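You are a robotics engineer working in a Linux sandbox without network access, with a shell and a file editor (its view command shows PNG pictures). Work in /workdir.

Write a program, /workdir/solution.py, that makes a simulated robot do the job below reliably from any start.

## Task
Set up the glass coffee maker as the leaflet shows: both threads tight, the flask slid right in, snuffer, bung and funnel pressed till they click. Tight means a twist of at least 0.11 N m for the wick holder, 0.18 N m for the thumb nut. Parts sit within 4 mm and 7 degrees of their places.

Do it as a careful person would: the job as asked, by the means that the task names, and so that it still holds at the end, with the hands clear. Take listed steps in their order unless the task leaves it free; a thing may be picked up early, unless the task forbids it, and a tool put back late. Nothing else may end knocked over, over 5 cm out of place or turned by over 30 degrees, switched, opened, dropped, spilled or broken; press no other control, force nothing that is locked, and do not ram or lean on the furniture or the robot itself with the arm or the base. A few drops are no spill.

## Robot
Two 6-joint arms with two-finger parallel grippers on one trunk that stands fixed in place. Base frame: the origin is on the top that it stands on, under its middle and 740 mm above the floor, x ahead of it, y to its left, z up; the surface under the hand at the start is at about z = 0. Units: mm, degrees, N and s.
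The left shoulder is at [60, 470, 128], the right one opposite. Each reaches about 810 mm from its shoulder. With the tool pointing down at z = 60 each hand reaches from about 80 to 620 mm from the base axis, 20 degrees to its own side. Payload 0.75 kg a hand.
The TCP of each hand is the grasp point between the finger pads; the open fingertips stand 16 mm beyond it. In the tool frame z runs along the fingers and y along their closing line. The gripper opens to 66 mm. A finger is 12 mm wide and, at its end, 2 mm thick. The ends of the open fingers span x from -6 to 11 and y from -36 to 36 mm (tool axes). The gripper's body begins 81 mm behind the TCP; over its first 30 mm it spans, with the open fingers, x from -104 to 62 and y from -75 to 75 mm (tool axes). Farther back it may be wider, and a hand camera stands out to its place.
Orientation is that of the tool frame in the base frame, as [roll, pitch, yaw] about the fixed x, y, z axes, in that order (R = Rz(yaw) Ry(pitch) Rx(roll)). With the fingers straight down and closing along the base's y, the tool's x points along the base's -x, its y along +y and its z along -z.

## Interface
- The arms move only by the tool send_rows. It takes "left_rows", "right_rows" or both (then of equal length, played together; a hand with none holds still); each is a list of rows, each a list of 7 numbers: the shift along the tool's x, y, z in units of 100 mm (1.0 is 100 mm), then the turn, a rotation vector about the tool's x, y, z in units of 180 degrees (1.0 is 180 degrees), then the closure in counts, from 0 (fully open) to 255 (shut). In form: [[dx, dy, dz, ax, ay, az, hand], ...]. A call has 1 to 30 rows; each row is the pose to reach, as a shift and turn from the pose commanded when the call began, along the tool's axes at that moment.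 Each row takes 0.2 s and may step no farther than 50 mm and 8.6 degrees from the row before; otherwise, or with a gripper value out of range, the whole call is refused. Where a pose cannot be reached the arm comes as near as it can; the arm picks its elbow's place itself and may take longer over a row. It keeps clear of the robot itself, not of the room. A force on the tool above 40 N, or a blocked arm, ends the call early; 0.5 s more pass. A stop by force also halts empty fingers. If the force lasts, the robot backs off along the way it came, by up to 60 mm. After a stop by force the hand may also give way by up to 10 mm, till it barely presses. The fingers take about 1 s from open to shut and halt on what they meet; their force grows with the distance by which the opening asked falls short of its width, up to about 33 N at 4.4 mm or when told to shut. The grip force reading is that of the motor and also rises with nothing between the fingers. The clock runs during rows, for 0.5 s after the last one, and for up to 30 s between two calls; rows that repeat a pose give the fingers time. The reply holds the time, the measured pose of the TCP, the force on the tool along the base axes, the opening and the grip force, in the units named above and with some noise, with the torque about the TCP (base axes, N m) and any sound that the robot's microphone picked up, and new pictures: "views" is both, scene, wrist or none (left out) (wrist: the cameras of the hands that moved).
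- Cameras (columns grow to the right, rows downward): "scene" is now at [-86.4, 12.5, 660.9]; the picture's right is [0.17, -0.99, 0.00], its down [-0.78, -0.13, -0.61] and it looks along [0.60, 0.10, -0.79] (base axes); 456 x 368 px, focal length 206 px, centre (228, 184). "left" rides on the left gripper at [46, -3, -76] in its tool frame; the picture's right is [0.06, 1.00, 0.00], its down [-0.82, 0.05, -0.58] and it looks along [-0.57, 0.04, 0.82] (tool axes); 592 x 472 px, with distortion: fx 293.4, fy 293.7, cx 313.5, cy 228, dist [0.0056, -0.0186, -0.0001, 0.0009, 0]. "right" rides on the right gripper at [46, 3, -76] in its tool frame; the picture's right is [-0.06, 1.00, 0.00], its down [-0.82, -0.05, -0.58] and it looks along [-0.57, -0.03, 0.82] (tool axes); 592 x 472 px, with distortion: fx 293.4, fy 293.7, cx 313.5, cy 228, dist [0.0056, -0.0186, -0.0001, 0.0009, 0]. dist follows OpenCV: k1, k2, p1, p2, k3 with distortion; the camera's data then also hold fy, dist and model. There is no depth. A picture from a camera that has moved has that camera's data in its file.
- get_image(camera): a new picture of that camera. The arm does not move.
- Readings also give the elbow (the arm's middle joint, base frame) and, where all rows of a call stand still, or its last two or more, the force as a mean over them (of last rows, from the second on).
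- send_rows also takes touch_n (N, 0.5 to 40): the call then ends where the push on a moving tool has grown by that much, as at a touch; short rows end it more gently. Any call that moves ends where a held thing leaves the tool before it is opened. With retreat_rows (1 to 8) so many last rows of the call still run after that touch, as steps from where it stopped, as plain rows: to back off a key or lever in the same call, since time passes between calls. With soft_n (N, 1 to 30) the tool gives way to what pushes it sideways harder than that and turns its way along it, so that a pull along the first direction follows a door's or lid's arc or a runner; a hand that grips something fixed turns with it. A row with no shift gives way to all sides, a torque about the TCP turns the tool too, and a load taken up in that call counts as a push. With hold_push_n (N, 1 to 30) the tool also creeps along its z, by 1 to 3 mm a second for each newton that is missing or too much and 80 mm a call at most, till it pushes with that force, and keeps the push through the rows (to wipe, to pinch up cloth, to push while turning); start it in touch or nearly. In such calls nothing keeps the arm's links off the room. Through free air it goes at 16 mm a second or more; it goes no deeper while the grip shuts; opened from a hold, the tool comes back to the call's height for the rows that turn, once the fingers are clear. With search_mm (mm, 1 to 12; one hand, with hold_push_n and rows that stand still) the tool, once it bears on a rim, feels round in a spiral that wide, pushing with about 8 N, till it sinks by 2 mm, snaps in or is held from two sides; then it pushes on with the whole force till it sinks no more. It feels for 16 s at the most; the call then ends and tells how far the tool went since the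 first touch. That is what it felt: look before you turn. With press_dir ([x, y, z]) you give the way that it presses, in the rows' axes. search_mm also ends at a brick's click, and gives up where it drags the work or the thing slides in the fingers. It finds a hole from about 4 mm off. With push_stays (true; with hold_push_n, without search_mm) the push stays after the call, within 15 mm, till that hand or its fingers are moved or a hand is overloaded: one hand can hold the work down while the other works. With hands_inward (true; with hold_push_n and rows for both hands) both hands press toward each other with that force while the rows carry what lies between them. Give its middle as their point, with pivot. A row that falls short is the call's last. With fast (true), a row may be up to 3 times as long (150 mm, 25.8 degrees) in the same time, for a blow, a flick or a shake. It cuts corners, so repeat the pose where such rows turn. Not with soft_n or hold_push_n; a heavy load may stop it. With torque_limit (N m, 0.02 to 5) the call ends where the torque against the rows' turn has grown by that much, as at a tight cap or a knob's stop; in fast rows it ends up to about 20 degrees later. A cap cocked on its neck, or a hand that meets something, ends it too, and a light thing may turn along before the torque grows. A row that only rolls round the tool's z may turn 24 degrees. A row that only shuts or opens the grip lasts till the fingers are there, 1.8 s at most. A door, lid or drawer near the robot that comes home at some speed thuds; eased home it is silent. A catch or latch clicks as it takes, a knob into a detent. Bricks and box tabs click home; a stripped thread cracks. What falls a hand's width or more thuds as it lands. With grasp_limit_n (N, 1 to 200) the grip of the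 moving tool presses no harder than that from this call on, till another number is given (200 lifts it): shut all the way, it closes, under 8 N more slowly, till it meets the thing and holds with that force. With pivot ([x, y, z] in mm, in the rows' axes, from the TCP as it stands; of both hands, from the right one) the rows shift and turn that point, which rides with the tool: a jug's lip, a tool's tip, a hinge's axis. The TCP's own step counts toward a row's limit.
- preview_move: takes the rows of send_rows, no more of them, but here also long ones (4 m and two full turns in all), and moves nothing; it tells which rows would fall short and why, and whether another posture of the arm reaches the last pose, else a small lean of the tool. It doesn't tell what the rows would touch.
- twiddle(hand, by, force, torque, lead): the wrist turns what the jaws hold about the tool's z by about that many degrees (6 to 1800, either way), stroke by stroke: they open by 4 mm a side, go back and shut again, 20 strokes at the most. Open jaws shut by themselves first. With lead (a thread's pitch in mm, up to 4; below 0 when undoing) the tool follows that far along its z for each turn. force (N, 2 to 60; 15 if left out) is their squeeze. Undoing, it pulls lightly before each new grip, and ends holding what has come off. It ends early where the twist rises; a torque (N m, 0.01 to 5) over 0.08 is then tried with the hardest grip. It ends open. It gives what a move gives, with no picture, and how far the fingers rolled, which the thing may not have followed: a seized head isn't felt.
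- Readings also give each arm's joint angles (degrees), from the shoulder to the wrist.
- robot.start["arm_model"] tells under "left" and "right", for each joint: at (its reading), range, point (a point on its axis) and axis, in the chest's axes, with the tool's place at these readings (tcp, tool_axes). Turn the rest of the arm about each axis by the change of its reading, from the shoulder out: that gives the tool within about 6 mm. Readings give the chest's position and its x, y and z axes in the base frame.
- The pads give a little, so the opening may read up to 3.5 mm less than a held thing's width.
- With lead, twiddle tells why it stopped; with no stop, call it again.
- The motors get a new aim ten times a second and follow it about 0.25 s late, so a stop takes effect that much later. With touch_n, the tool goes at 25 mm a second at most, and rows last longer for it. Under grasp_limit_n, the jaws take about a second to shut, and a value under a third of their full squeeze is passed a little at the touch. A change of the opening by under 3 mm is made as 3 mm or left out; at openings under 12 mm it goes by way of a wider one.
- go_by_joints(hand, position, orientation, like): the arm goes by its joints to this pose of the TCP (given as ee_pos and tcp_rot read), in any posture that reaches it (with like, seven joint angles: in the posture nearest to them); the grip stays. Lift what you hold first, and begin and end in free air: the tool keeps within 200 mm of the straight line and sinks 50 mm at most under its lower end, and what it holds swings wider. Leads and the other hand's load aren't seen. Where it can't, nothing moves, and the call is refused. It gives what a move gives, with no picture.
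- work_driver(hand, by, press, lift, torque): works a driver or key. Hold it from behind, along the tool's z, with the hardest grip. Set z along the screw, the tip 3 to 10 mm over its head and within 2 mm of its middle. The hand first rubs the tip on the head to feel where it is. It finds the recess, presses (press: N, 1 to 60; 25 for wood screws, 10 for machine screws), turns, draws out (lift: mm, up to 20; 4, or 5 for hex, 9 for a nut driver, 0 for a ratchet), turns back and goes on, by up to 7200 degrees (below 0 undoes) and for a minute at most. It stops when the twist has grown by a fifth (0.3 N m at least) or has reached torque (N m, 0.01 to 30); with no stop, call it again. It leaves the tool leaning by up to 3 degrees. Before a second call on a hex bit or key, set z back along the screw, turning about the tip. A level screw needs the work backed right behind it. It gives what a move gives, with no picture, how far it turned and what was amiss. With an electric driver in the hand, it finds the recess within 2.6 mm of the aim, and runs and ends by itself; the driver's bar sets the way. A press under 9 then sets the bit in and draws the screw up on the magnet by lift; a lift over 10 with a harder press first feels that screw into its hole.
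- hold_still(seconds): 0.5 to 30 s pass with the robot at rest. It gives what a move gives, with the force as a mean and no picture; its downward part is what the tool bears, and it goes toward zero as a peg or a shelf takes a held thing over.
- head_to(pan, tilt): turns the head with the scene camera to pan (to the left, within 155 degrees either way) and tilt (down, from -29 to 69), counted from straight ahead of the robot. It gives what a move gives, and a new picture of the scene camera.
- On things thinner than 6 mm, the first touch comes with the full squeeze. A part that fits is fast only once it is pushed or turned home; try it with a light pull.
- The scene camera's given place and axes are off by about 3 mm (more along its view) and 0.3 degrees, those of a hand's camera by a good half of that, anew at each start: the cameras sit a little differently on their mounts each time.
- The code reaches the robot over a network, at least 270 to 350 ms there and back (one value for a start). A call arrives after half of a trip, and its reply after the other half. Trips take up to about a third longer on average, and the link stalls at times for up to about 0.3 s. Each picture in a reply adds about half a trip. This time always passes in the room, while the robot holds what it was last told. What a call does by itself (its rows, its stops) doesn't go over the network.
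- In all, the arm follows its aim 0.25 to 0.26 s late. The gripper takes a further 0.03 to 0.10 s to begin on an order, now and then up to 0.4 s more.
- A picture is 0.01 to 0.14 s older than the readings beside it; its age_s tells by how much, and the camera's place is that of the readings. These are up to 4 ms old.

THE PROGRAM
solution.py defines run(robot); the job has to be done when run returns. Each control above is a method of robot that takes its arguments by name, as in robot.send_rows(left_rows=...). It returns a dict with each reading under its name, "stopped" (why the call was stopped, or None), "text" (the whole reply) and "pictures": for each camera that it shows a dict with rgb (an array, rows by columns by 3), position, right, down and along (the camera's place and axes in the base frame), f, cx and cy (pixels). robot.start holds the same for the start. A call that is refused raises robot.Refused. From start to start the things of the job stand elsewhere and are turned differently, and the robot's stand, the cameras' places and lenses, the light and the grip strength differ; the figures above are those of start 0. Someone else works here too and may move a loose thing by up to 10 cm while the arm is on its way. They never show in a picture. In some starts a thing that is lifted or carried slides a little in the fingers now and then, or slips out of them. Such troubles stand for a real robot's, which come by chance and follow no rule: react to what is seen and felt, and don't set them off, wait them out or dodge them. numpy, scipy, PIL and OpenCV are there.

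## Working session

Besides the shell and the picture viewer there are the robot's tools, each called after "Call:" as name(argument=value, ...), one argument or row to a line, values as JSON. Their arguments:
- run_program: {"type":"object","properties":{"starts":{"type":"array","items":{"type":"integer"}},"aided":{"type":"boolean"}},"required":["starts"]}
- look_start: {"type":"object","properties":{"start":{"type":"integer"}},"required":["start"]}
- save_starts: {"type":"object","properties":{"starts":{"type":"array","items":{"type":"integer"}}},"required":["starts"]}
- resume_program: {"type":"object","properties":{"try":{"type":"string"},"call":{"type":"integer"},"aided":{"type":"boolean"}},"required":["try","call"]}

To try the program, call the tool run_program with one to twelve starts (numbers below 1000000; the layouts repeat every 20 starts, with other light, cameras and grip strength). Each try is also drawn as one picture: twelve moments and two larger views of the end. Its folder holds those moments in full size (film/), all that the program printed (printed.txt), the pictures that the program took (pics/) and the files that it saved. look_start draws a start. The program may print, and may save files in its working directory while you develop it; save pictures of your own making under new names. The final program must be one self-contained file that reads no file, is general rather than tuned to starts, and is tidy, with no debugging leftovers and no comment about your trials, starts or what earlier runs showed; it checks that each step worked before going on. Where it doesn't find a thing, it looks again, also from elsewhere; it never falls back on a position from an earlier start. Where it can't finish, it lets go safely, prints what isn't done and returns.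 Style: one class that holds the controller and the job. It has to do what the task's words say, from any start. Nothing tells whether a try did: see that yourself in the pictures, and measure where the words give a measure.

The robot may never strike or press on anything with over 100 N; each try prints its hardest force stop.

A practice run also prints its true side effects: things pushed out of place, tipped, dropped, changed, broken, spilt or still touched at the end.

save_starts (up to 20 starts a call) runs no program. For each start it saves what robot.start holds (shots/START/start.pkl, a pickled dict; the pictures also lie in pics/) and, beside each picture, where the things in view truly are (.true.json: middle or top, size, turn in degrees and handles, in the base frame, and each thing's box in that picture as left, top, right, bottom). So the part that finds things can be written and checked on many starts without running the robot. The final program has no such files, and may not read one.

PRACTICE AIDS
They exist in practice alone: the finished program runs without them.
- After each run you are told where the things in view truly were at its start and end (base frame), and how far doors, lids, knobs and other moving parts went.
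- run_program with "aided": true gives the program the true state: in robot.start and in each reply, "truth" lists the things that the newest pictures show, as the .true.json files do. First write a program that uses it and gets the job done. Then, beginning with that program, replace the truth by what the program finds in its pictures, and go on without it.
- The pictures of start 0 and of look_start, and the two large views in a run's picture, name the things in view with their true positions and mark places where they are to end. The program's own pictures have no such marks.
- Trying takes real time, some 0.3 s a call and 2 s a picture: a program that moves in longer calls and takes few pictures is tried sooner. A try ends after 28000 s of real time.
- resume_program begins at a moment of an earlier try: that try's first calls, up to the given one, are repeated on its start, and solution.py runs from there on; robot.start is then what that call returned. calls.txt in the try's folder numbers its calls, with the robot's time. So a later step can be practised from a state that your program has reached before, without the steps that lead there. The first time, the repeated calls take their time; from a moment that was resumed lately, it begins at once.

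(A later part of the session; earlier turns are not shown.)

```bash
cd /workdir && cat src/e_world.py
```

```text
# ---------------------------------------------------------- what is where

LENS = {"left": "left camera", "right": "right camera", "scene": "scene camera"}
FOOT = {hand: hand + " shoulder" for hand in HANDS}
SLOTS = ([(hand, kind) for hand in HANDS for kind in ("offset", "flex", "drift")]
         + [*LENS.values(), *FOOT.values(), *THINGS])
SLOT = {name: slice(6 * index, 6 * index + 6) for index, name in enumerate(SLOTS)}
PROBES = np.vstack([np.zeros(6 * len(SLOTS)), PROBE * np.eye(6 * len(SLOTS))])
JOINT_DOUBTS = {"offset": (1.2, 1.2, 1.2, 3, 3, 3), "flex": (0, 0.03, 0.03, 0.15, 0.25, 0),
                "drift": (0.07, 0.07, 0.07, 0.15, 0.15, 0.2)}
USUAL_FLEX = np.array([0, -0.03, -0.035, -0.19, -0.3, 0])
LEAFLET_TOP, OVERHANG = (0, 0, 1, 275), 35
ANCHORS = {STAND: ((0, 0, 6), "steel"), BURNER: ((0, 0, 20), "copper"), WICK: ((0, 0, 10), "brass"),
           SNUFFER: ((0, 0, 14), "steel"), BRACKET: ((0, 0, 14), "dark"), NUT: ((0, 0, 16), "brass"),
           FLASK: ((0, 0, 36), "glass"), BUNG: ((0, 0, 18), "red"), FUNNEL: ((0, 0, 160), "glass"),
           ROD: ((0, 0, 48), "white"), LID: ((0, 0, 10), "dark"), FULL_RACK: ((-30, 0, 150), "glass")}
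LEAST_FIT = {FLASK: 0.42, FUNNEL: 0.35, RACK: 0.3, FULL_RACK: 0.35}
SURE = 13
NOWHERE = shift(0, 0, -5000)
SIGHT_STEPS = np.r_[1.5, 2.5, np.arange(4, 30, 2), np.arange(30, 300, 4)]


def reach_for(view, name):
    """How far off a camera can tell a thing from others."""
    return 380 if GIRTH[name] < 16 else view.reach


class CoffeeMakerJob:
    """Keeps track of arms and parts in one Kalman filter, moves the arms and does the job."""

    def __init__(self, robot):
        self.robot = robot
        self.random = np.random.default_rng(0)
        self.shoulder = {hand: np.array(robot.start["arm_model"][hand]["point"][1]) + robot.start["chest position"]
                         for hand in HANDS}
        self.read_tool, self.joints, self.gap, self.order = {}, {}, {}, {}
        self.slack = {hand: np.zeros(6) for hand in HANDS}
        self.opening = {hand: WIDEST for hand in HANDS}
        self.parent, self.base, self.wood = {}, {}, {}
        self.lost = set(THINGS).difference(IN_RACK)
        self.sides = (-560, 560)
        self.table = prism([(x, y) for x in (-50, 380) for y in (-340, 340)])
        self.leaflet = np.vstack([self.table + [0, 0, 0, 20], LEAFLET_TOP])  # till it is found it may be anywhere
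        self.daring, self.heard = 0, ""
        self.turned = dict.fromkeys(THREADS, 0)
        self.bias = np.zeros(6 * len(SLOTS))
        self.doubt = np.zeros((len(self.bias),) * 2)
        self.read(robot.start)
        for hand in HANDS:
            self.resync(hand)
            self.put(FOOT[hand], None, shift(self.shoulder[hand]), (2, 2, 2, 0.15, 0.15, 0))
            self.put(LENS[hand], hand, inv(self.read_tool[hand]) @ lens_pose(robot.start["pictures"][hand]),
                     (1.8, 1.8, 2.5, 0.18, 0.18, 0.18))
            self.bias[SLOT[hand, "flex"]] = USUAL_FLEX
            for kind, doubts in JOINT_DOUBTS.items():
                self.doubt[SLOT[hand, kind], SLOT[hand, kind]] = np.diag(np.square(doubts))
        for name in THINGS:
            self.put(name, RACK if name in IN_RACK else None, IN_RACK.get(name, NOWHERE), (1, 1, 0.5, 0.7, 0.7, 0))

    # ------------------------------------------------------------- filter

    def put(self, name, parent, pose, doubts):
        """Place a thing anew, with these standard deviations along and about its own axes."""
        self.parent[name], self.base[name] = parent, pose
        self.doubt[SLOT[name]] = self.doubt[:, SLOT[name]] = 0
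        self.loosen(name, doubts)

    def loosen(self, name, doubts, frame=np.eye(4)):
        """Allow that a thing has moved, along and about the axes of a frame that is given in its own."""
        self.doubt[SLOT[name], SLOT[name]] += scatter(doubts, frame)

    def forget_drift(self, hand, turned):
        """What is known of an arm's small local errors fades as it moves."""
        slot, kept = SLOT[hand, "drift"], np.exp(-np.abs(turned * JOINT_EFFORT).sum() / 50)
        self.bias[slot] *= kept
        self.doubt[slot] *= kept
        self.doubt[:, slot] *= kept
        self.doubt[slot, slot] += (1 - kept ** 2) * np.diag(np.square(JOINT_DOUBTS["drift"]))

    def true_links(self, hand, joints, errors=PROBES[0]):
        offset, flex, drift = ((self.bias + errors)[..., SLOT[hand, kind]] for kind in JOINT_DOUBTS)
        frames = links(np.zeros(3), joints + offset + drift + flex * own_weight(joints))
        return self.pose(FOOT[hand], errors)[..., None, :, :] @ frames

    def tool_at(self, hand, joints):
        return self.true_links(hand, joints)[..., 6, :, :]

    def solve(self, hand, pose):
        """The joint readings at which the tool truly has a pose."""
        offset, flex, drift = (self.bias[SLOT[hand, kind]] for kind in JOINT_DOUBTS)
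        joints = inverse(np.zeros(3), inv(self.base[FOOT[hand]]) @ pose) - offset - drift
        return joints - flex * own_weight(joints)

    def pose(self, name, errors=PROBES[0]):
        if name is None:
            return np.eye(4)
        if name in HANDS:
            return self.true_links(name, self.joints[name], errors)[..., 6, :, :]
        own = self.base[name] if errors.ndim == 1 else self.base[name] @ nudge(errors[:, SLOT[name]])
        return self.pose(self.parent[name], errors) @ own

    def within(self, frame, name):
        return inv(self.pose(frame)) @ self.pose(name)

    def relation(self, frame, name, errors=0):
        """A thing's pose in a frame, and how that varies with all that is in doubt."""
        poses = inv(self.pose(frame, PROBES + errors)) @ self.pose(name, PROBES + errors)
        return poses[0], six_of(inv(poses[0]) @ poses[1:]).T / PROBE

    def attach(self, name, parent):
        """From now on a thing moves with another."""
        self.base[name], slope = self.relation(parent, name)
        self.parent[name] = parent
        self.doubt[SLOT[name]] = slope @ self.doubt
        self.doubt[:, SLOT[name]] = self.doubt @ slope.T

    def learn(self, frame, name, pose, weight, pull=np.zeros(6), noise=np.zeros((6, 6))):
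        """Take in that a thing has about this pose in a frame; weight and pull are those of the measurement's cost."""
        errors = 0 * self.bias
        for _ in range(3):
            expected, slope = self.relation(frame, name, errors)
            gain = self.doubt @ slope.T @ inv(np.eye(6) + weight @ (slope @ self.doubt @ slope.T + noise))
            errors = gain @ (pull + weight @ (six_of(inv(expected) @ pose) + slope @ errors))
        self.doubt -= gain @ weight @ slope @ self.doubt
        self.doubt = (self.doubt + self.doubt.T) / 2
        self.bias += errors
        for thing in self.base:
            self.base[thing] = self.base[thing] @ nudge(errors[SLOT[thing]])
            self.bias[SLOT[thing]] = 0

    def pin(self, name, parent, pose, doubts):
        """Take in that a thing rests on another with this pose."""
        self.attach(name, parent)
        self.learn(parent, name, pose, np.diag(1 / np.square(doubts)))

    def known(self, name):
        return not any(name in self.family(lost) for lost in self.lost)

    def held(self, hand):
        return next((name for name in THINGS if self.parent.get(name) == hand), None)

    def family(self, name):
        """A part and all that sits on it."""
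        return [name] + [member for child in THINGS if self.parent.get(child) == name for member in self.family(child)]

    # ------------------------------------------------------------- seeing

    def view(self, camera, picture=None):
        """A picture, with the robot marked in it and the colour of the table's wood."""
        view = view_of(LENS[camera], picture or self.robot.get_image(camera=camera)["pictures"][camera])
        into = inv(self.pose(view.camera))
        pieces, balls = [], [FIXED_BALLS]
        for hand in HANDS:
            pieces += list(carry(into @ self.pose(hand), finger_slices(self.gap[hand])))
            balls += [np.column_stack(self.limbs(hand, self.joints[hand]))] * (hand != camera)
        balls = np.vstack(balls)
        cover_with(view, pieces, np.c_[carry(into, balls[:, :3]), balls[:, 3]], 2 if camera == "scene" else 4)
        points = plan_points().reshape(-1, 3)
        points = points[beyond(self.table, points) < 0]
        cells, shown = cells_of(view, carry(into, points))
        hues = view.hues[cells][shown]
        woody = hues[(hues[:, 1] > 0.08) & (hues[:, 1] < 0.35) & (hues[:, 2] > 0.22)]
        if len(woody) > max(300, len(hues) / 3) or not self.wood:
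            self.wood[camera] = np.median(woody, 0)
        view.wood = self.wood.get(camera, self.wood.get("scene"))
        view.reach = 1100 if camera == "scene" else 520
        return view

    def model(self, view, name, pose, others=(), count=400):
        """The edges and the painted spots of a thing that a camera sees when the thing has this pose before it."""
        eye = inv(pose)[:3, 3]
        step = max(2.5 * norm(eye - HULLS[name]).min() / view.focal[0], 0.8)
        points, normals = contour(SHAPES[name], eye, min(step, GIRTH[name] / 3))
        spots, outward, paints = skin(name, 4)
        front = np.flatnonzero((outward * unit(eye - spots)).sum(1) > 0.3)
        opaque = [[body for body in shape if body.paint != "glass"] for shape in (SHAPES[name], *others)]

        def in_sight(points, most):
            pixels = project(view, carry(pose, points))
            chosen = np.flatnonzero((np.abs(pixels - view.centre) < np.add(view.centre, 60)).all(1))
            chosen = self.random.permutation(chosen)[:2 * most]
            ways = eye - points[chosen]
            rays = points[chosen, None] + unit(ways)[:, None] * np.minimum(SIGHT_STEPS, norm(ways)[:, None])[..., None]
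            free = np.ones(len(chosen), bool)
            for shape in opaque:
                free[free] = distance_to(shape, rays[free]).min(1) > -0.5
            return chosen[free][:most]

        edges, painted = in_sight(points, count), front[in_sight(spots[front], 20 + count // 5)]
        return SimpleNamespace(points=points[edges], normals=normals[edges], spots=spots[painted],
                               paints=paints[painted])

    def fit_fingers(self, hand):
        """Find how a hand's camera sits, from where it sees the open fingers."""
        view = self.view(hand)
        view.cover[1:-1, 1:-1] = UNCOVERED
        prior, slope = self.relation(view.camera, hand)
        model, spread = fingertip_model(inv(prior)[:3, 3]), slope @ self.doubt @ slope.T
        fit = snap(view, model, search(view, model, prior, spread, self.random), prior, spread)
        if fit.fit > 0.7:
            self.learn(view.camera, hand, fit.pose, fit.weight, fit.pull, scatter((0.3, 0.2, 0.5, 0.2, 0.2, 0.2)))

    def sight(self, view, name):
        """Seek a thing in a picture near where it is thought to be and learn from it; None if too little shows."""
        prior, slope = self.relation(view.camera, name)
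        others = [placed(SHAPES[other], self.within(name, other)) for other in THINGS if other != name
                  and norm(self.within(name, other)[:3, 3]) < BULK[name] + BULK[other] + 80]
        model = self.model(view, name, prior, others)
        if cells_of(view, carry(prior, model.points))[1].sum() < 24:
            return None
        middle = model.points.mean(0)
        ray, size = middle - inv(prior)[:3, 3], np.sqrt(np.mean(norm(model.points - middle) ** 2))
        slip = 0.12 + 0.15 * norm(ray) / view.focal[0]
        noise = scatter(slip * np.array([1, 1, norm(ray) / size, 80 / size, 80 / size, 60 / size]), facing(middle, ray))
        spread = slope @ self.doubt @ slope.T + noise
        pose = search(view, model, prior, spread, self.random)
        model = self.model(view, name, pose, others)
        fit = snap(view, model, pose, prior, spread)
        self.last = fit, model, evidence(view, model, fit.pose[None])[0], prior, spread
        if fit.shown < 24 or fit.fit < LEAST_FIT.get(name, 0.55):
            return False
        self.learn(view.camera, name, fit.pose, fit.weight, fit.pull, noise)
        return True

    def look(self, camera):
        """Take a picture, sight what it should show and seek in it what is missing."""
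        view = self.view(camera)
        hulls = {name: carry(self.within(view.camera, name), HULLS[name]) for name in THINGS}
        share = {name: (cells_of(view, hull)[1] & (norm(hull) < view.reach)).mean() for name, hull in hulls.items()}
        names = sorted(filter(share.get, share), key=lambda name: -share[name] * BULK[name] / norm(hulls[name]).mean())
        before, trials = (self.bias, self.doubt, self.base), []
        for first in range(min(len(names), 3) or 1):
            self.bias, self.doubt, self.base = (store.copy() for store in before)
            verdicts = {name: self.sight(view, name) for name in names[first:] + names[:first]}
            seen = [name for name in verdicts if verdicts[name]]
            absent = [name for name in verdicts if verdicts[name] is False and share[name] > 0.7]
            trials.append((seen, absent, self.bias, self.doubt, self.base))
            if len(absent) < max(len(seen), 1):  # else the first may have been moved and misled the rest
                break
        view.seen, absent, self.bias, self.doubt, self.base = max(trials, key=lambda trial: len(trial[0]))
        self.lost = self.lost.union(name for name in absent if self.parent[name] is None).difference(view.seen)
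        view.seen += self.find(view)
        return view

    def survey_table(self, view):
        """Find the table's edges, square to the robot, and the leaflet, the one big thing on it."""
        points = plan_points()
        xs, ys = points[0, :, 0], points[:, 0, 1]
        cells, shown = cells_of(view, carry(inv(self.pose(view.camera)), points))
        light, red, yellow = np.moveaxis((view.hues - view.wood)[cells], -1, 0)
        pale = shown & (yellow + 0.15 * np.clip(light, -0.7, 0.3) < -0.19)
        wood, ahead = shown & ~pale & (red > -0.12), (xs > 200) & (xs < 380)
        self.sides = ys[wood[:, ahead].sum(1) > 0.6 * shown[:, ahead].sum(1)][[0, -1]]
        seen = wood.sum(0) > 30
        tones = np.interp(xs, xs[seen], np.ma.median(np.ma.array(light - 2 * red, mask=~wood), 0)[seen])
        steps = np.convolve(np.pad(tones, 8, "edge"), np.sign(np.arange(-8, 9)) / 8, "valid")
        edges = [xs[(sense * steps * beside).argmax()] if (sense * steps * beside).max() > 0.2 else end
                 for sense, beside, end in ((-1, xs < -30, xs[0]), (1, xs > 250, xs[-1]))]
        self.table = prism([(x, y) for x in edges for y in self.sides])
        pale = np.uint8(pale & (beyond(self.table, points) < -10))
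        pales, woods = (cv2.blur(np.float32(mask), (29, 29)) for mask in (pale, wood))
        near = cv2.dilate(np.uint8((pales > 0.2) & (pales > 5 * woods)), np.ones((37, 37)))
        hidden = points[cv2.morphologyEx(pale & near, cv2.MORPH_OPEN, np.ones((6, 6))) > 0]
        self.leaflet = np.array([(0, 0, 1, NOWHERE[2, 3])])
        if len(hidden):
            eye, cut = self.pose(view.camera)[:3, 3], hidden[beyond(self.table, hidden) > -25]
            self.leaflet = np.vstack([prism(hidden), prism(np.vstack([hidden, 2 * cut - eye]), eye), LEAFLET_TOP])

    def table_points(self, pitch):
        """A grid over the table, without the leaflet's place."""
        grid = plan_points(pitch).reshape(-1, 3)
        return grid[(beyond(self.table, grid) < 0) & (beyond(self.leaflet, grid) > 10)]

    def candidates(self, view, name, reach, rests=(np.eye(4),)):
        """The likeliest places of a thing on the table, each with its evidence."""
        into = inv(self.pose(view.camera))
        pitch = np.clip(GIRTH[name] / 5, 2.5, 6)
        grid = self.table_points(pitch)
        grid = grid[norm(carry(into, grid)) < reach]
        anchor, paint = ANCHORS[name]
        telling = cv2.GaussianBlur(likeness(view, paint), (0, 0), 0.8)
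        poses = []
        for rest in rests:
            turns = spin(Z, np.arange(0, 360, 10 if name in ANGULAR or lean_of(rest) % 180 > 1 else 360)) @ rest
            cells, shown = cells_of(view, carry(into, grid + moved(rest, anchor) * UP))
            likely = grid[shown & (telling[cells] > 0.08)]
            likely = self.random.permutation(likely)[:60000 // len(turns)]
            poses += [shift(likely - moved(turn, anchor) * [1, 1, 0]) @ turn for turn in turns]
        poses = np.vstack(poses)
        if not len(poses):
            return []
        eyes = inv(into @ poses)[:, :3, 3]
        aspects = np.unique(np.round(unit(eyes) * 3), axis=0, return_inverse=True)[1].ravel()
        scores, found = np.zeros(len(poses)), []
        for aspect in set(aspects):
            own = np.flatnonzero(aspects == aspect)
            model = self.model(view, name, into @ poses[own[norm(eyes[own] - eyes[own].mean(0)).argmin()]], count=50)
            scores[own] = np.concatenate([evidence(view, model, into @ poses[own[first:first + 2000]])
                                          for first in range(0, len(own), 2000)])
        while len(found) < 8 and scores.max(initial=0) > 0:
            pose = poses[scores.argmax()]
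            alike = np.abs(poses[:, :3, :3] - pose[:3, :3]).max((1, 2)) < 0.3
            scores[alike & (norm(moved(poses, anchor) - moved(pose, anchor)) < 0.2 * GIRTH[name] + 12)] = 0
            found.append(self.judge(view, name, pose, pitch))
        return found

    def judge(self, view, name, pose, doubt):
        """How sure it is that a thing lies on the table near a pose, and its best pose there."""
        camera, frame = self.pose(view.camera), inv(pose) @ shift(pose[:3, 3])
        yaw = 6 if name in ANGULAR or lean_of(pose) % 180 > 1 else 0
        prior, spread = inv(camera) @ pose, scatter([doubt, doubt, 1, 0, 0, yaw], frame)
        model = self.model(view, name, prior, count=200)
        if len(model.points) < 8:
            return 0, pose
        fit = snap(view, model, search(view, model, prior, spread, self.random), prior, spread)
        sureness = evidence(view, model, fit.pose[None])[0] * fit.fit * (fit.fit > LEAST_FIT.get(name, 0.58))
        return sureness * (2 if name == FULL_RACK else 1), camera @ fit.pose

    def blot(self, view, names):
        """Let the patches of a picture that known things explain count for nothing else."""
        for name in names:
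            pose = self.within(view.camera, name)
            pixels = project(view, carry(pose, SKINS[name])).round().astype(int)
            for pixel in pixels[(np.abs(pixels) < 1000).all(1)]:
                cv2.circle(view.cover, pixel.tolist(), int(2.5 * view.focal[0] / norm(pose[:3, 3])) + 1, 0, -1)

    def find(self, view):
        """Place those missing things that a picture shows on the table, the surest first; gives their names."""
        self.blot(view, filter(self.known, THINGS) if self.lost else ())
        finds, found = [], []
        for name in filter(self.lost.__contains__, THINGS):
            shape = FULL_RACK if name == RACK else name
            finds += [(score, name, shape, pose) for score, pose in self.candidates(view, shape, reach_for(view, name))
                      if score > SURE]
        while finds:
            _, name, _, pose = max(finds, key=lambda find: find[0])
            self.put(name, view.camera, inv(self.pose(view.camera)) @ pose, (3, 3, 3, 1, 1, 3 * (name in ANGULAR)))
            self.pin(name, None, shift(-pose[2, 3] * UP) @ pose, (np.inf, np.inf, 0.3, 0.2, 0.2, np.inf))
            self.lost.remove(name)
            found += [member for member in self.family(name) if self.sight(view, member)]
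            self.blot(view, self.family(name))
            finds = [(self.judge(view, shape, at, 1)[0] if norm((at - pose)[:2, 3]) < 250 else score, other, shape, at)
                     for score, other, shape, at in finds if other != name]
            finds = [find for find in finds if find[0] > SURE]
        return found
```

```bash
cd /workdir && cat src/f_motion.py src/g_survey.py
```

```text
    # ------------------------------------------------------------- moving

    def read(self, reply):
        self.reply = reply
        self.heard += "".join(line for line in reply["text"].splitlines() if "heard" in line)
        for hand in HANDS:
            pose = shift(reply[hand + "_ee_pos"])
            pose[:3, :3] = Rotation.from_euler("xyz", reply[hand + "_tcp_rot"], degrees=True).as_matrix()
            joints = inverse(self.shoulder[hand], pose)
            self.forget_drift(hand, joints - self.joints.get(hand, joints))
            self.read_tool[hand], self.joints[hand], self.gap[hand] = pose, joints, reply[hand + "_finger_gap"]

    def resync(self, hand):
        """Take the arm to be at rest and unloaded, so that its reading tells its order."""
        self.order[hand] = self.joints[hand] + self.slack[hand] - SAG * own_weight(self.joints[hand])

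    def send(self, hand, orders, **options):
        """Play joint orders as rows; true if they ran to their end."""
        ends = np.vstack([self.order[hand], orders])
        tools = links(self.shoulder[hand], ends)[:, 6]
        steps = six_of(inv(tools[:-1]) @ tools[1:])
        counts = np.maximum(norm(steps[:, :3]) / 42, norm(steps[:, 3:]) / 7.5).astype(int) + 1
        orders = np.vstack([np.linspace(a, b, count + 1)[1:] for a, b, count in zip(ends, ends[1:], counts)])
        closure = round(255 * (1 - self.opening[hand] / WIDEST))
        for first in range(0, len(orders), 30):
            batch = np.vstack([self.order[hand], orders[first:first + 30]])
            poses = links(self.shoulder[hand], batch)[:, 6]
            steps = six_of(inv(poses[0]) @ poses[1:]) / np.repeat([100, 180], 3)
            self.read(self.robot.send_rows(**{hand + "_rows": [[*step, closure] for step in steps.tolist()]}, **options))
            self.order[hand] = batch[-1]
            halted = self.reply["stopped"] or "out of reach" in self.reply["text"]
            if halted:
                self.slack[hand] = np.zeros(6)
                self.resync(hand)
            self.mind_load(hand)
            if halted:
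                return False
        return True

    def mind_load(self, hand):
        """Notice when the fingers have shut on nothing."""
        name = self.held(hand)
        if name and self.gap[hand] < 1:
            self.put(name, None, shift(self.pose(name)[:3, 3] * [1, 1, 0]), np.zeros(6))
            self.lost.add(name)
            raise RuntimeError(f"the {name} slipped out of the fingers")

    def grip(self, hand, opening):
        opening = min(opening, WIDEST)
        if opening != self.opening[hand]:
            self.opening[hand] = opening
            self.send(hand, self.order[hand][None])

    def orders_for(self, hand, path):
        """The orders that make the joints' readings follow a path despite friction and sag."""
        at, orders = self.joints[hand], []
        for joints in path:
            moving = np.abs(joints - at) > 0.04
            self.slack[hand] = np.where(moving, FRICTION * np.sign(joints - at), self.slack[hand])
            at = np.where(moving, joints, at)
            orders.append(at + self.slack[hand])
        return np.array(orders) - SAG * own_weight(path)

    def drive(self, hand, path):
        """Follow a path of joint readings through free air."""
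        orders = self.orders_for(hand, path)
        arrived = self.send(hand, np.vstack([orders, orders[-1]]))
        self.resync(hand)
        if not arrived:
            raise RuntimeError(f"the {hand} arm was stopped: {self.reply['stopped'] or 'out of reach'}")

    def glide(self, hand, goal, step=8.0):
        """Go straight to a pose."""
        self.drive(hand, self.solve(hand, line(self.pose(hand), goal, step, 3)))

    def settle(self, hand, goal, onward, tip=PAD[:3, 3], within=0.6):
        """Bring a point of the tool onto its line, each joint arriving the way it will go on, so friction is taken up."""
        target = self.solve(hand, goal)
        sense = np.where(self.solve(hand, shift(10 * onward) @ goal) >= target, 1, -1)
        for _ in range(5):
            miss = moved(goal, tip) - moved(self.pose(hand), tip)
            slack_wrong = self.slack[hand] * sense <= 0
            if norm(np.cross(miss, onward)) < within and abs(miss @ onward) < 2 * within and not slack_wrong.any():
                break
            back = sense * (0.15 + FRICTION / 2) * (slack_wrong | ((target - self.joints[hand]) * sense < 0.04))
            self.drive(hand, target - np.outer([1, 1, 0.6, 0.25, 0], back))
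            within *= 1.15

    def bearing(self, hand, joints, force, tip=PAD[:3, 3]):
        """What to add to the joints' orders so that a point of the tool exerts a force."""
        frames = self.true_links(hand, joints)
        return COMPLIANCE * joint_torques(frames, moved(frames[..., 6, :, :], tip), force)

    def press(self, hand, force, tip=PAD[:3, 3]):
        """Make a point of the tool exert a force from where it is, and no other."""
        joints = self.joints[hand]
        order = joints + self.slack[hand] - SAG * own_weight(joints) + self.bearing(hand, joints, force, tip)
        self.send(hand, np.linspace(self.order[hand], order, 4)[[1, 2, 3, 3]])

    def follow(self, hand, way):
        """Go along a charted way, slowly at both ends."""
        dense = np.vstack([way[:1]] + [np.linspace(a, b, 41)[1:] for a, b in zip(way, way[1:])])
        tools = unchart(self.shoulder[hand], dense)
        path, steps = self.solve(hand, tools), six_of(inv(tools[:-1]) @ tools[1:])
        effort = np.max([norm(steps[:, :3]) / 30, norm(steps[:, 3:]) / 6, np.abs(np.diff(path, axis=0)).max(1) / 7], 0)
        gone = np.r_[0, np.cumsum(effort + 1e-9)]
        count = int(gone[-1]) + 4
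        pace = np.minimum(np.minimum(np.arange(1, count + 1) / 2, np.arange(count, 0, -1) / 4), 1)
        marks = np.cumsum(pace) / pace.sum() * gone[-1]
        self.drive(hand, np.stack([np.interp(marks, gone, angles) for angles in path.T], -1))

    def route(self, hand, goal, margin=18.0):
        """Charted corners of a short, clear way to a pose, or None: trees grow from both ends till they meet."""
        shoulder = self.shoulder[hand]
        ends = np.array([chart(shoulder, self.pose(hand)), chart(shoulder, goal)])

        def rooms(charted):
            joints = self.solve(hand, unchart(shoulder, charted))
            return np.minimum(self.clearance(hand, joints).min(1), margin + 4 * joint_room(joints))

        at_ends = rooms(ends)

        def clear(starts, stops):
            """The margin may dwindle toward an end that lies close to something."""
            verdicts = np.ones(len(starts), bool)
            for spacing in (70, 10):
                legs = [np.linspace(a, b, int(norm((b - a) * CHART_SCALE) / spacing) + 3)
                        for a, b in zip(starts[verdicts], stops[verdicts])]
                if legs:
                    path = np.vstack(legs)
                    needed = (at_ends[:, None] - 1 + 0.15 * cdist(ends * CHART_SCALE, path * CHART_SCALE)).min(0)
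                    verdicts[verdicts] = np.logical_and.reduceat(rooms(path) >= np.minimum(margin, needed),
                                                                 np.cumsum([0] + [len(leg) for leg in legs[:-1]]))
            return verdicts

        trees, tried = ([ends[:1]], [ends[1:]]), set()
        for attempt in range(14):
            tips = [np.array([way[-1] for way in tree]) for tree in trees]
            lengths = [np.array([norm(np.diff(way, axis=0) * CHART_SCALE).sum() for way in tree]) for tree in trees]
            cost = cdist(tips[0] * CHART_SCALE, tips[1] * CHART_SCALE) + lengths[0][:, None] + lengths[1]
            cost *= self.random.uniform(1, 1 + attempt / 8, cost.shape)
            pairs = [pair for pair in zip(*np.unravel_index(cost.argsort(None), cost.shape)) if pair not in tried][:24]
            tried.update(pairs)
            first, second = np.array(pairs, int).reshape(-1, 2).T
            for index in np.flatnonzero(clear(tips[0][first], tips[1][second])):
                way, kept = np.vstack([trees[0][first[index]], trees[1][second[index]][::-1]]), [0]
                while kept[-1] < len(way) - 1:
                    later = np.arange(kept[-1] + 1, len(way))
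                    kept.append(later[clear(way[[kept[-1]] * len(later)], way[later])].max(initial=later[0]))
                return way[kept]
            for tree, own, others in zip(trees, tips, tips[::-1]):
                roots = self.random.integers(len(tree), size=16)
                shoots = own[roots] + ((self.random.normal(size=(16, 6)) * [6, 50, 50, 15, 0, 0] + [0, 0, 90, 0, 0, 0])
                                       * self.random.uniform(0, 1.4, (16, 1)))
                shoots += (self.random.choice(others, 16) - shoots) * self.random.uniform(0, 1, (16, 6)) ** 4
                if not self.held(hand) or attempt > 6:
                    shoots[:, 5] += self.random.normal(size=16) * 15
                tree += [np.vstack([tree[root], shoot])
                         for root, shoot, fine in zip(roots, shoots, clear(own[roots], shoots)) if fine]
        return None

    def limbs(self, hand, joints, riders=np.zeros((0, 4))):
        """Centres and radii of balls that cover an arm and its hand, and of those that ride on the tool."""
        frames, balls = self.true_links(hand, joints), np.vstack([HAND_BALLS, riders])
        arm = np.stack([moved(frames[..., link, :, :], centre) for link, centre, _ in ARM_BALLS], -2)
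        return (np.concatenate([arm, carry(frames[..., 6, :, :], balls[:, :3])], -2),
                np.r_[[radius for _, _, radius in ARM_BALLS], balls[:, 3]])

    def riders(self, hand, gap=None, ignore=()):
        """Balls that cover the fingers and what they hold."""
        load = [carry(self.within(hand, name), HULLS[name]) for name in self.family(hand)[1:] if name not in ignore]
        return np.vstack([finger_balls(self.gap[hand] if gap is None else gap)]
                         + [np.c_[points, np.ones(len(points))] for points in load])

    def clearance(self, hand, joints, riders=None, ignore=(), partner=None):
        """For each posture and ball of an arm, its room from anything else; the bulky balls keep more.

        The other arm is taken in the postures given as partner, else as it stands.
        """
        centres, radii = self.limbs(hand, joints, self.riders(hand) if riders is None else riders)
        arm, bulk = len(ARM_BALLS), len(ARM_BALLS) + len(HAND_BALLS)
        radii = radii + np.select([np.arange(len(radii)) < arm, np.arange(len(radii)) < bulk], [8, 2])
        inside = np.minimum(centres[..., 1] - self.sides[0], self.sides[1] - centres[..., 1]) + OVERHANG + 8
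        room = np.minimum(centres[..., 2], inside) - radii
        things = [(SHAPES[name], self.pose(name), BULK[name], 0) for name in THINGS
                  if name not in (*ignore, *self.family(hand))]
        things += [(TRUNK, np.eye(4), 700, 0)]
        things += [(ARM_BASE, shift(self.shoulder[side] * [1, 1, 0]), 200, arm * (side == hand)) for side in HANDS]
        for solids, pose, size, first in things:
            near = norm(centres - pose[:3, 3]) < size + radii + 30
            near[:, :first] = False
            gaps = distance_to(solids, carry(inv(pose), centres[near])) - radii[np.nonzero(near)[1]]
            room[near] = np.minimum(room[near], gaps)
        room = np.minimum(room, beyond(self.leaflet, centres) - radii - 10)
        own = norm(centres[:, arm:bulk, None] - centres[:, None, :arm - 6:2]) - radii[:arm - 6:2]
        room[:, arm:bulk] = np.minimum(room[:, arm:bulk], own.min(-1) - radii[arm:bulk] + 10)
        for posture in [self.joints[OTHER[hand]]] if partner is None else partner:
            others, sizes = self.limbs(OTHER[hand], posture, finger_balls(self.gap[OTHER[hand]]))
            near = norm(centres[..., None, :] - others[[6, 14, arm + 3]]).min(-1) < 280
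            apart = (cdist(centres[near], others) - sizes).min(-1) - radii[np.nonzero(near)[1]] - 8
            room[near] = np.minimum(room[near], apart)
        return room

    def trouble(self, hand, poses, **surroundings):
        """For each row of tool poses, how near its worst one comes to a joint's end or to anything else."""
        joints = self.solve(hand, poses)
        slack = joint_room(joints).min(1)
        costs = np.where(slack > 0, 15 * np.exp(-np.abs(slack) / 3), np.inf)
        for first in range(0, (slack > 0).sum(), 50):
            rows = np.flatnonzero(slack > 0)[first:first + 50]
            room = self.clearance(hand, joints[rows].reshape(-1, 6), **surroundings)
            room[:, len(ARM_BALLS) + len(HAND_BALLS):] += 5 * (room[:, len(ARM_BALLS) + len(HAND_BALLS):] > 0)
            room = room.reshape(len(rows), -1)
            costs[rows] += np.where(room.min(1) > 0, np.sqrt((3000 * np.exp(-np.abs(room) / 2.5)).sum(1)), np.inf)
        return costs

    def go_to_best(self, hand, poses, costs):
        """Travel to the cheapest of some poses that a way leads to; gives its index."""
        costs = costs + self.random.normal(size=len(costs)) * self.daring
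        for _ in range(4):
            best = costs.argmin()
            if costs[best] == np.inf:
                break
            way = self.route(hand, poses[best])
            if way is not None:
                self.follow(hand, way)
                return best
            costs[norm(six_of(inv(poses[best]) @ poses) * [1, 1, 1, 3, 3, 3]) < 90] = np.inf
        raise RuntimeError(f"no clear way for the {hand} arm")

    # ---------------------------------------------------------- searching

    def park(self, hand):
        """Raise a hand over its own side of the table."""
        inward = -np.sign(self.shoulder[hand][1])
        poses = unchart(self.shoulder[hand], np.array([(inward * azimuth, radius, 280, 0, 0, 20)
                                                       for azimuth in (10, 30) for radius in (330, 400)]))
        if norm(self.pose(hand)[:3, 3] - poses[:, :3, 3]).min() > 40:
            self.go_to_best(hand, poses, self.trouble(hand, poses[:, None]) + np.arange(len(poses)))

    def peer(self, hand, point, distance, elevation, across=np.zeros(3), partner=None):
        """Give a hand's camera a free view of a point from about this far and high, and across a direction."""
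        headings, tilts = np.mgrid[-180:180:15, -45:76:10].reshape(2, -1)
        lens, poses, costs = self.base[LENS[hand]], [], []
        for stretch in (1, 1.25, 1.6):
            sightline = carry(lens, np.outer(np.linspace(0, stretch * distance, 21), unit(np.array([0, -0.28, 1]))))
            tools = shift(point) @ spin(Z, headings) @ spin(Y, 180 - tilts) @ shift(-sightline[-1])
            rays = unit(moved(tools, lens[:3, 3]) - point)
            riders = np.vstack([self.riders(hand), np.c_[sightline[2:15], np.zeros(13)]])
            poses.append(tools)
            costs.append(self.trouble(hand, tools[:, None], riders=riders, partner=partner) + 30 * (stretch - 1)
                         + np.abs(np.degrees(np.arcsin(rays[:, 2])) - elevation) / 3 + 25 * (rays @ across) ** 2
                         + norm((self.solve(hand, tools) - self.joints[hand]) * JOINT_EFFORT) / 30)
        self.go_to_best(hand, np.vstack(poses), np.concatenate(costs))
        return self.look(hand)

    def overlook(self, point):
        """Look down at a point of the table with the nearer hand, from above any tall thing that is missing."""
        hand = "left" if point[1] > 0 else "right"
        self.park(OTHER[hand])
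        self.grip(hand, WIDEST)
        return self.peer(hand, point, 380 if self.lost & {STAND, FLASK, RACK} else 280, 70)

    def seek(self, name):
        """Make sure that a thing's place is known: try where it was, what the head sees, then all of the table."""
        if self.known(name):
            return
        root = next(lost for lost in self.lost if name in self.family(lost))
        spots = [self.pose(root)[:3, 3]] * bool(self.pose(root)[2, 3] > -100)
        for hand in HANDS:
            self.park(hand)
        view = self.look("scene")
        guesses = self.candidates(view, FULL_RACK if root == RACK else root, view.reach)
        spots += [pose[:3, 3] * [1, 1, 0] for _, pose in sorted(guesses, key=lambda guess: -guess[0])[:3]]
        sweep = self.table_points(60)
        sweep = sweep[np.min([norm(sweep - shoulder * [1, 1, 0]) for shoulder in self.shoulder.values()], 0) > 130]
        spots = np.array(spots + sorted(sweep, key=lambda spot: norm(spot - (spots or sweep)[0]))).reshape(-1, 3)
        while len(spots) and not self.known(name):
            spot, spots = spots[0], spots[1:]
            with suppress(RuntimeError):
                view = self.overlook(spot)
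                ahead = carry(inv(self.pose(view.camera)), spots[:, None] + 25 * np.vstack([np.eye(3), -np.eye(2, 3)]))
                spots = spots[~(cells_of(view, ahead)[1] & (norm(ahead) < reach_for(view, root))).all(1)]
        if not self.known(name):
            raise RuntimeError(f"the {name} is nowhere to be seen")

    def begin(self):
        """Survey the table, and let both hands' cameras find how their arms truly stand."""
        self.read(self.robot.head_to(pan=0, tilt=66))
        self.put(LENS["scene"], None, lens_pose(self.reply["pictures"]["scene"]), (3, 3, 5, 0.3, 0.3, 0.3))
        for hand in HANDS:
            self.park(hand)
        view = self.view("scene")
        self.survey_table(view)
        self.find(view)
        for hand in HANDS:
            self.fit_fingers(hand)
        self.seek(STAND)
        for hand in HANDS:
            self.park(OTHER[hand])
            self.peer(hand, self.pose(STAND)[:3, 3], 380, 60)
        for name in (RACK, FLASK):
            self.seek(name)
```

```bash
cd /workdir && cat src/h_skills.py
```

```text
    # ------------------------------------------------------------ fitting

    def seat_of(self, name):
        """Where a part belongs on its base, turned about its own axis as it is now."""
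        seat = STEPS[name].seat
        if name in THREADS:
            seat = seat @ shift(-UP * THREADS[name].pitch * min(self.turned[name], THREADS[name].run) / 360)
        return seat @ spin(Z, heading_of(inv(seat) @ self.within(STEPS[name].base, name)) * (name != BRACKET))

    def misfit(self, name, offset=np.zeros(3)):
        """How far a part's nose is from its place, in its base's axes, and how far the part leans."""
        actual, wanted = self.within(STEPS[name].base, name), shift(offset) @ self.seat_of(name)
        return moved(actual, nose(name)) - moved(wanted, nose(name)), lean_of(inv(wanted) @ actual)

    def sits(self, name, offset=np.zeros(3)):
        miss, lean = self.misfit(name, offset)
        return abs(miss[2]) < 1.6 and norm(miss[:2]) < 3 and lean < 4

    def aim(self, hand, name, offset):
        """The tool's pose that brings its part to an offset from the seat."""
        return self.pose(STEPS[name].base) @ shift(offset) @ self.seat_of(name) @ inv(self.within(hand, name))

    def disturb(self, name):
        """Allow that whatever a part sits on has given way."""
        while name in STEPS:
            name = STEPS[name].base
            self.loosen(name, PLAY.get(name, np.zeros(6)), shift(nose(name)))

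    def allow_slip(self, hand, name, scale=1.0):
        self.loosen(name, scale * np.array([2, 0.3, 2, 1, 4, 1]), inv(self.within(hand, name)) @ PAD)

    def check_load(self, hand, name):
        """See how a part lies in the fingers now."""
        for scale in (1, 3):
            self.allow_slip(hand, name, scale)
            if name in self.look(hand).seen:
                return
        raise RuntimeError(f"the {name} does not show between the fingers")

    def placings(self, hand, name, grasps, **surroundings):
        """For tool poses in a part's frame, where the tool begins its way to the seat and what that way costs."""
        step = STEPS[name]
        poses = self.pose(step.base) @ shift(approach(name)) @ step.seat @ grasps[:, None]
        poses = np.concatenate([poses, backed(poses[:, -1:], 35)], 1)
        costs = self.trouble(hand, poses, riders=finger_balls(loose_gap(name)), ignore=[name], **surroundings)
        if name == FUNNEL:  # pressed from the side of the fork's mouth, it does not drive the flask out
            costs += 6 - 6 * (inv(self.pose(BRACKET) @ STEPS[FLASK].seat) @ poses[:, -2] @ PAD)[:, 0, 3] / RIM
        return poses[:, 0], costs

    def go_over(self, name):
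        """Choose the hand and grasp that suit both picking a part and placing it, and go there."""
        gap, lift = min(STEPS[name].width + 24, WIDEST), shift(UP * max(40, STEPS[name].entry + 13))
        options = {}
        for hand in HANDS:
            options[hand] = []
            for drawback, grasps in grasps_of(name):
                poses = self.pose(name) @ grasps
                costs = self.trouble(hand, backed(poses[:, None], [0, 25, 70]), riders=finger_balls(gap), partner=[])
                costs += self.trouble(hand, (lift @ poses)[:, None], ignore=[name], partner=[])
                if costs.min() < np.inf:
                    costs += drawback + self.placings(hand, name, grasps, partner=[])[1].min()
                options[hand].append(costs)
        grasps = np.vstack([grasps for _, grasps in grasps_of(name)])
        hand = min(HANDS, key=lambda hand: np.concatenate(options[hand]).min() + self.daring * self.random.normal())
        self.park(OTHER[hand])
        self.grip(hand, gap)
        poses = backed(self.pose(name) @ grasps, 70)
        return hand, grasps[self.go_to_best(hand, poses, np.concatenate(options[hand]))], lift

    def shut_on(self, hand, name, grasp):
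        goal = self.pose(name) @ grasp
        self.settle(hand, goal, unit(goal[:3, 2] - UP))
        self.grip(hand, 0)
        if not max(0.7 * STEPS[name].width, 1) < self.gap[hand] < STEPS[name].width + 5:
            raise RuntimeError(f"the fingers missed the {name}")

    def pick(self, name):
        """Take a part and lift it; gives the hand that has it."""
        self.seek(name)
        planned = self.pose(name)
        hand, grasp, lift = self.go_over(name)
        for back in (22, 5):
            if name not in self.look(hand).seen or norm((self.pose(name) - planned)[:3, 3]) > 15:
                raise RuntimeError(f"the {name} is not where it was")
            self.glide(hand, backed(self.pose(name) @ grasp, back))
        self.shut_on(hand, name, grasp)
        self.attach(name, hand)
        self.base[name] = shift(0, -(self.base[name] @ grasp)[1, 3], 0) @ self.base[name]
        self.glide(hand, lift @ self.pose(hand))
        self.check_load(hand, name)
        return hand

    def doubt_at_nose(self, name):
        """The level direction in which a part's nose is least sure against its base, as long as the doubt."""
        pose, slope = self.relation(STEPS[name].base, name)
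        slope = (self.pose(name)[:3, :3] @ (slope[:3] + np.cross(np.radians(slope[3:]).T, nose(name)).T))[:2]
        values, vectors = np.linalg.eigh(slope @ self.doubt @ slope.T)
        return np.r_[vectors[:, 1], 0] * np.sqrt(values[1])

    def watch(self, hand, name):
        """Let the free hand look from the side at where the other's part goes in; true if it found a place for that."""
        way = approach(name)
        point = moved(self.pose(STEPS[name].base) @ shift(way[-2]) @ STEPS[name].seat, nose(name))
        postures = self.solve(hand, self.aim(hand, name, way))
        self.grip(OTHER[hand], WIDEST)
        try:
            self.peer(OTHER[hand], point, 150, 20, unit(self.doubt_at_nose(name)), postures)
        except RuntimeError:
            self.park(OTHER[hand])
            return False
        return True

    def line_up(self, hand, name):
        """Carry a part to the start of its way in; gives the hands whose cameras see it there."""
        self.seek(STAND)
        self.park(OTHER[hand])
        turns = spin(Z, np.arange(0, 360, 360 if name == BRACKET else 10))
        self.go_to_best(hand, *self.placings(hand, name, turns @ inv(self.within(hand, name))))
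        self.check_load(hand, name)
        cameras = [hand] + [OTHER[hand]] * self.watch(hand, name)
        way = approach(name)
        onward = self.pose(STEPS[name].base)[:3, :3] @ unit(way[2] - way[1])
        for attempt in range(6):
            tip = moved(self.within(hand, name), nose(name))
            self.glide(hand, self.aim(hand, name, way[1] - unit(way[2] - way[1]) * 4))
            self.settle(hand, self.aim(hand, name, way[1]), onward, tip)
            self.allow_slip(hand, name, 0.05)
            seen = [thing for camera in cameras for thing in self.look(camera).seen]
            if name not in seen or STEPS[name].base not in seen and STAND not in seen:
                raise RuntimeError(f"the {name} and its place do not show together")
            if norm(self.doubt_at_nose(name)) > 0.6 and attempt < 2:
                cameras = [hand] + [OTHER[hand]] * self.watch(hand, name)
            if norm(np.cross(self.misfit(name, way[1])[0], unit(way[2] - way[1]))) < 0.7 + 0.1 * attempt:
                return cameras
        raise RuntimeError(f"the {name} does not come into line")

    def way_in(self, hand, name):
        """A held part's approach; the rod is let go as low as the fingers reach into the funnel."""
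        way = approach(name)
        if name == ROD:
            lower = way[-1] - np.outer(np.arange(2, 18, 2), UP)
            room = self.clearance(hand, self.solve(hand, self.aim(hand, name, lower)), finger_balls(loose_gap(name)))
            way[-1] -= 2 * UP * (room.min(1) > 3).sum()
        return way

    def slide_in(self, hand, name, way):
        """Move a part along its way in, in short steps; true unless it catches on something."""
        stations = np.vstack([np.linspace(a, b, int(norm(b - a) / 7) + 2)[1:] for a, b in zip(way[1:], way[2:])])
        last = self.pose(hand)
        for goal in self.aim(hand, name, stations):
            path = self.solve(hand, np.vstack([line(last, goal, 2.5, 1), [goal]]))
            if not self.send(hand, self.orders_for(hand, path)) or norm((self.pose(hand) - goal)[:3, 3]) > 6:
                return False
            last = goal
        return True

    def press_home(self, hand, name):
        """Press a part into its seat, harder and harder if it has to click; true unless it fails to."""
        push = STEPS[name].push
        for force in np.r_[np.arange(9, push, 3), push, push] if name in CLICKING else [push]:
            way = -UP
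            if name == FUNNEL:  # aimed at the fork, the push does not tip the flask
                way = unit(moved(self.pose(FLASK), nose(FLASK)) - (self.pose(hand) @ PAD)[:3, 3])
            self.press(hand, force * way)
            if name in CLICKING and "snap" in self.heard:
                break
        self.press(hand, np.zeros(3))
        return name not in CLICKING or "snap" in self.heard

    def install(self, name):
        """Put a part in its place and see that it stays there."""
        hand = self.parent[name] if self.parent[name] in HANDS else self.pick(name)
        cameras = self.line_up(hand, name)
        above, way, self.heard = self.pose(hand), self.way_in(hand, name), ""
        fitted = self.slide_in(hand, name, way) and self.press_home(hand, name)
        self.disturb(name)
        self.allow_slip(hand, name, 0.5)
        for camera in cameras:
            self.look(camera)
        if not fitted or not (name in CLICKING or self.sits(name, way[-1])):
            self.glide(hand, above, 4)
            raise RuntimeError(f"the {name} did not go in")
        self.attach(name, STEPS[name].base)
        self.base[name] = shift(-UP * way[-1, 2]) @ self.base[name]
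        self.grip(hand, loose_gap(name))
        self.glide(hand, backed(self.pose(hand), 35))
        self.disturb(name)
        self.loosen(name, (1, 1, 1.5, 2, 2, 1 * (name == BRACKET)), shift(nose(name)))
        seen = [thing for camera in cameras for thing in self.look(camera).seen]
        if name not in seen or not self.sits(name):
            raise RuntimeError(f"the {name} does not sit in its place")
        self.settle_in(name)

    def settle_in(self, name):
        doubts = np.add(PLAY.get(name, 0), (0.4, 0.4, 0.3, 0.5, 0.5, 0.5 if name == BRACKET else np.inf))
        self.pin(name, STEPS[name].base, self.seat_of(name), doubts)

    # ----------------------------------------------------------- screwing

    def widest_stroke(self, name):
        """The hand that can turn a part farthest in one go, and its poses in the part's frame along that stroke."""
        strokes = []
        for hand in HANDS:
            azimuth = chart(self.shoulder[hand], self.pose(name))[0] - heading_of(self.pose(name))
            for tilt in range(-20, 41, 5):
                grasps = grasp_of(name, azimuth + np.arange(175, -180, -5), tilt)
                joints = self.solve(hand, self.pose(name) @ grasps)
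                room = self.clearance(hand, joints, finger_balls(loose_gap(name)), [name], [])
                fine = (joint_room(joints) > 4) & (room.min(1) > 2) & (room[:, :-16].min(1) > 8)
                fine[1:] &= np.abs(np.diff(joints, axis=0)).max(1) < 12
                for first, end in np.flatnonzero(np.diff(np.r_[0, fine, 0])).reshape(-1, 2):
                    spare = max(end - first - 45, 0) // 2
                    worth = end - first - 2 * spare - abs(tilt) + self.daring * self.random.normal()
                    strokes += [(worth, hand, grasps[first + spare:end - spare])] * int(end - first > 6)
        if not strokes:
            raise RuntimeError(f"neither hand has room to turn the {name}")
        return max(strokes, key=lambda stroke: stroke[0])[1:]

    def hold_stand(self, hand, partner):
        """Press the stand's foot onto the table with shut fingers."""
        self.grip(hand, 0)
        places, headings, tilts = np.mgrid[-90:91:30, -180:180:20, 10:51:10].reshape(3, -1)
        touches = hand_pose(moved(spin(Z, places), (46, 0, 12)), headings, tilts) @ inv(PAD)
        poses = self.pose(STAND) @ shift(np.outer([45, 14], UP)) @ touches[:, None]
        costs = self.trouble(hand, poses, partner=partner) + np.abs(places) / 30 + np.abs(tilts - 30) / 10
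        touch = touches[self.go_to_best(hand, poses[:, 0], costs)]
        self.look(hand)
        self.glide(hand, self.pose(STAND) @ touch, 4)
        for force in (8, 15, 15):
            self.press(hand, -force * UP, 2 * PAD[:3, 3])

    def twist(self, hand):
        """The torque about the upright that the tool's roll joint feels."""
        axis = self.read_tool[hand][:3, 2]
        return axis @ self.reply[hand + "_torque"] / axis[2]

    def swing(self, hand, name, tool, start, end, push=0, **options):
        """Turn the tool clockwise about a part's axis, between two angles from a pose; true if it got there."""
        angles = np.r_[np.linspace(start, end, int(abs(end - start) / 7) + 2)[1:], end]
        centre = shift(self.pose(name)[:3, 3])
        path = self.solve(hand, centre @ spin(Z, -angles) @ inv(centre) @ tool)
        return self.send(hand, self.orders_for(hand, path) + self.bearing(hand, path, -push * UP), **options)

    def stroke(self, hand, name, span, idle):
        """Turn a gripped part, step by step once it nears its seat; true when it is tight."""
        thread, tool, angle, twist = THREADS[name], self.pose(hand), 0, 0
        self.press(hand, -thread.push * UP)
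        while angle < span:
            free = thread.run - 120 - self.turned[name]
            step = min(span - angle, max(free, 0.6 * (thread.twist - twist) / thread.stiffness, 2))
            if not self.swing(hand, name, tool, angle, angle + step, thread.push, **{"torque_limit": 0.1} if step > 20 else {}):
                self.turned[name] = max(self.turned[name], thread.run - 120)
                return False
            angle += step
            self.turned[name] += step
            twists = [self.twist(hand)]
            while twists[0] - idle > thread.twist - 0.04 and len(twists) < 4:
                self.read(self.robot.hold_still(seconds=0.5))
                twists.append(self.twist(hand))
            twist = np.mean(twists) - idle
            if twist > thread.twist:
                return True
        return False

    def screw(self, name):
        """Turn a part down its thread, stroke by stroke, till it is tight."""
        hand, grasps = self.widest_stroke(name)
        span, gap = 5 * (len(grasps) - 1), loose_gap(name)
        self.park(OTHER[hand])
        if name == NUT:  # the post stands at the stand's edge, where a push on the nut would not keep the stand still
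            self.hold_stand(OTHER[hand], [self.joints[hand], *self.solve(hand, self.pose(name) @ grasps[::6])])
        self.grip(hand, gap)
        middle = len(grasps) // 2
        self.go_to_best(hand, backed(self.pose(name) @ grasps[[middle]], 35), np.zeros(1))
        self.look(hand)
        self.glide(hand, self.pose(name) @ grasps[middle], 5)
        tool, idle = self.pose(hand), []
        for angle in range(0, 15, 3):
            self.swing(hand, name, tool, angle, angle + 3)
            idle.append(self.twist(hand))
        tight = False
        while not tight:
            if self.turned[name] > THREADS[name].run + 720:
                raise RuntimeError(f"the {name} does not get tight")
            turned = (heading_of(self.pose(name) @ grasps[0]) - heading_of(self.pose(hand)) + 30) % 360 - 30
            self.swing(hand, name, self.pose(name) @ grasps[0], turned, 0)
            self.resync(hand)
            self.look(hand)
            self.shut_on(hand, name, grasps[0])
            tight = self.stroke(hand, name, span, np.mean(idle))
            self.press(hand, np.zeros(3))
            self.grip(hand, gap)
            self.disturb(name)
            self.base[name][2, 3] = self.seat_of(name)[2, 3]
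        self.glide(hand, backed(self.pose(hand), 35))
        self.loosen(name, (0.5, 0.5, 2, 1, 1, 0))
        if name not in self.look(hand).seen or not self.sits(name):
            raise RuntimeError(f"the {name} is not screwed down")
        self.settle_in(name)

    # ------------------------------------------------------------ the job

    def withdraw(self):
        """Let go of whatever is not being carried, and back away from it."""
        for hand in HANDS:
            if not self.held(hand) and self.clearance(hand, self.joints[hand][None]).min() < 8:
                self.press(hand, np.zeros(3))
                self.grip(hand, max(self.opening[hand], self.gap[hand] + 15))
                self.glide(hand, backed(self.pose(hand), 35))

    def persist(self, action, name):
        """Try a step till it works, each time more freely."""
        for attempt in range(8):
            self.daring = 3 * attempt
            try:
                self.withdraw()
                return action(name)
            except (RuntimeError, self.robot.Refused) as mishap:
                print(f"{name}: {mishap}")
        raise RuntimeError(f"gave up on the {name}")

    def work(self):
        self.begin()
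        for name in STEPS:
            self.persist(self.install, name)
            if name in THREADS:
                self.persist(self.screw, name)
        self.withdraw()
        for hand in HANDS:
            self.park(hand)
```

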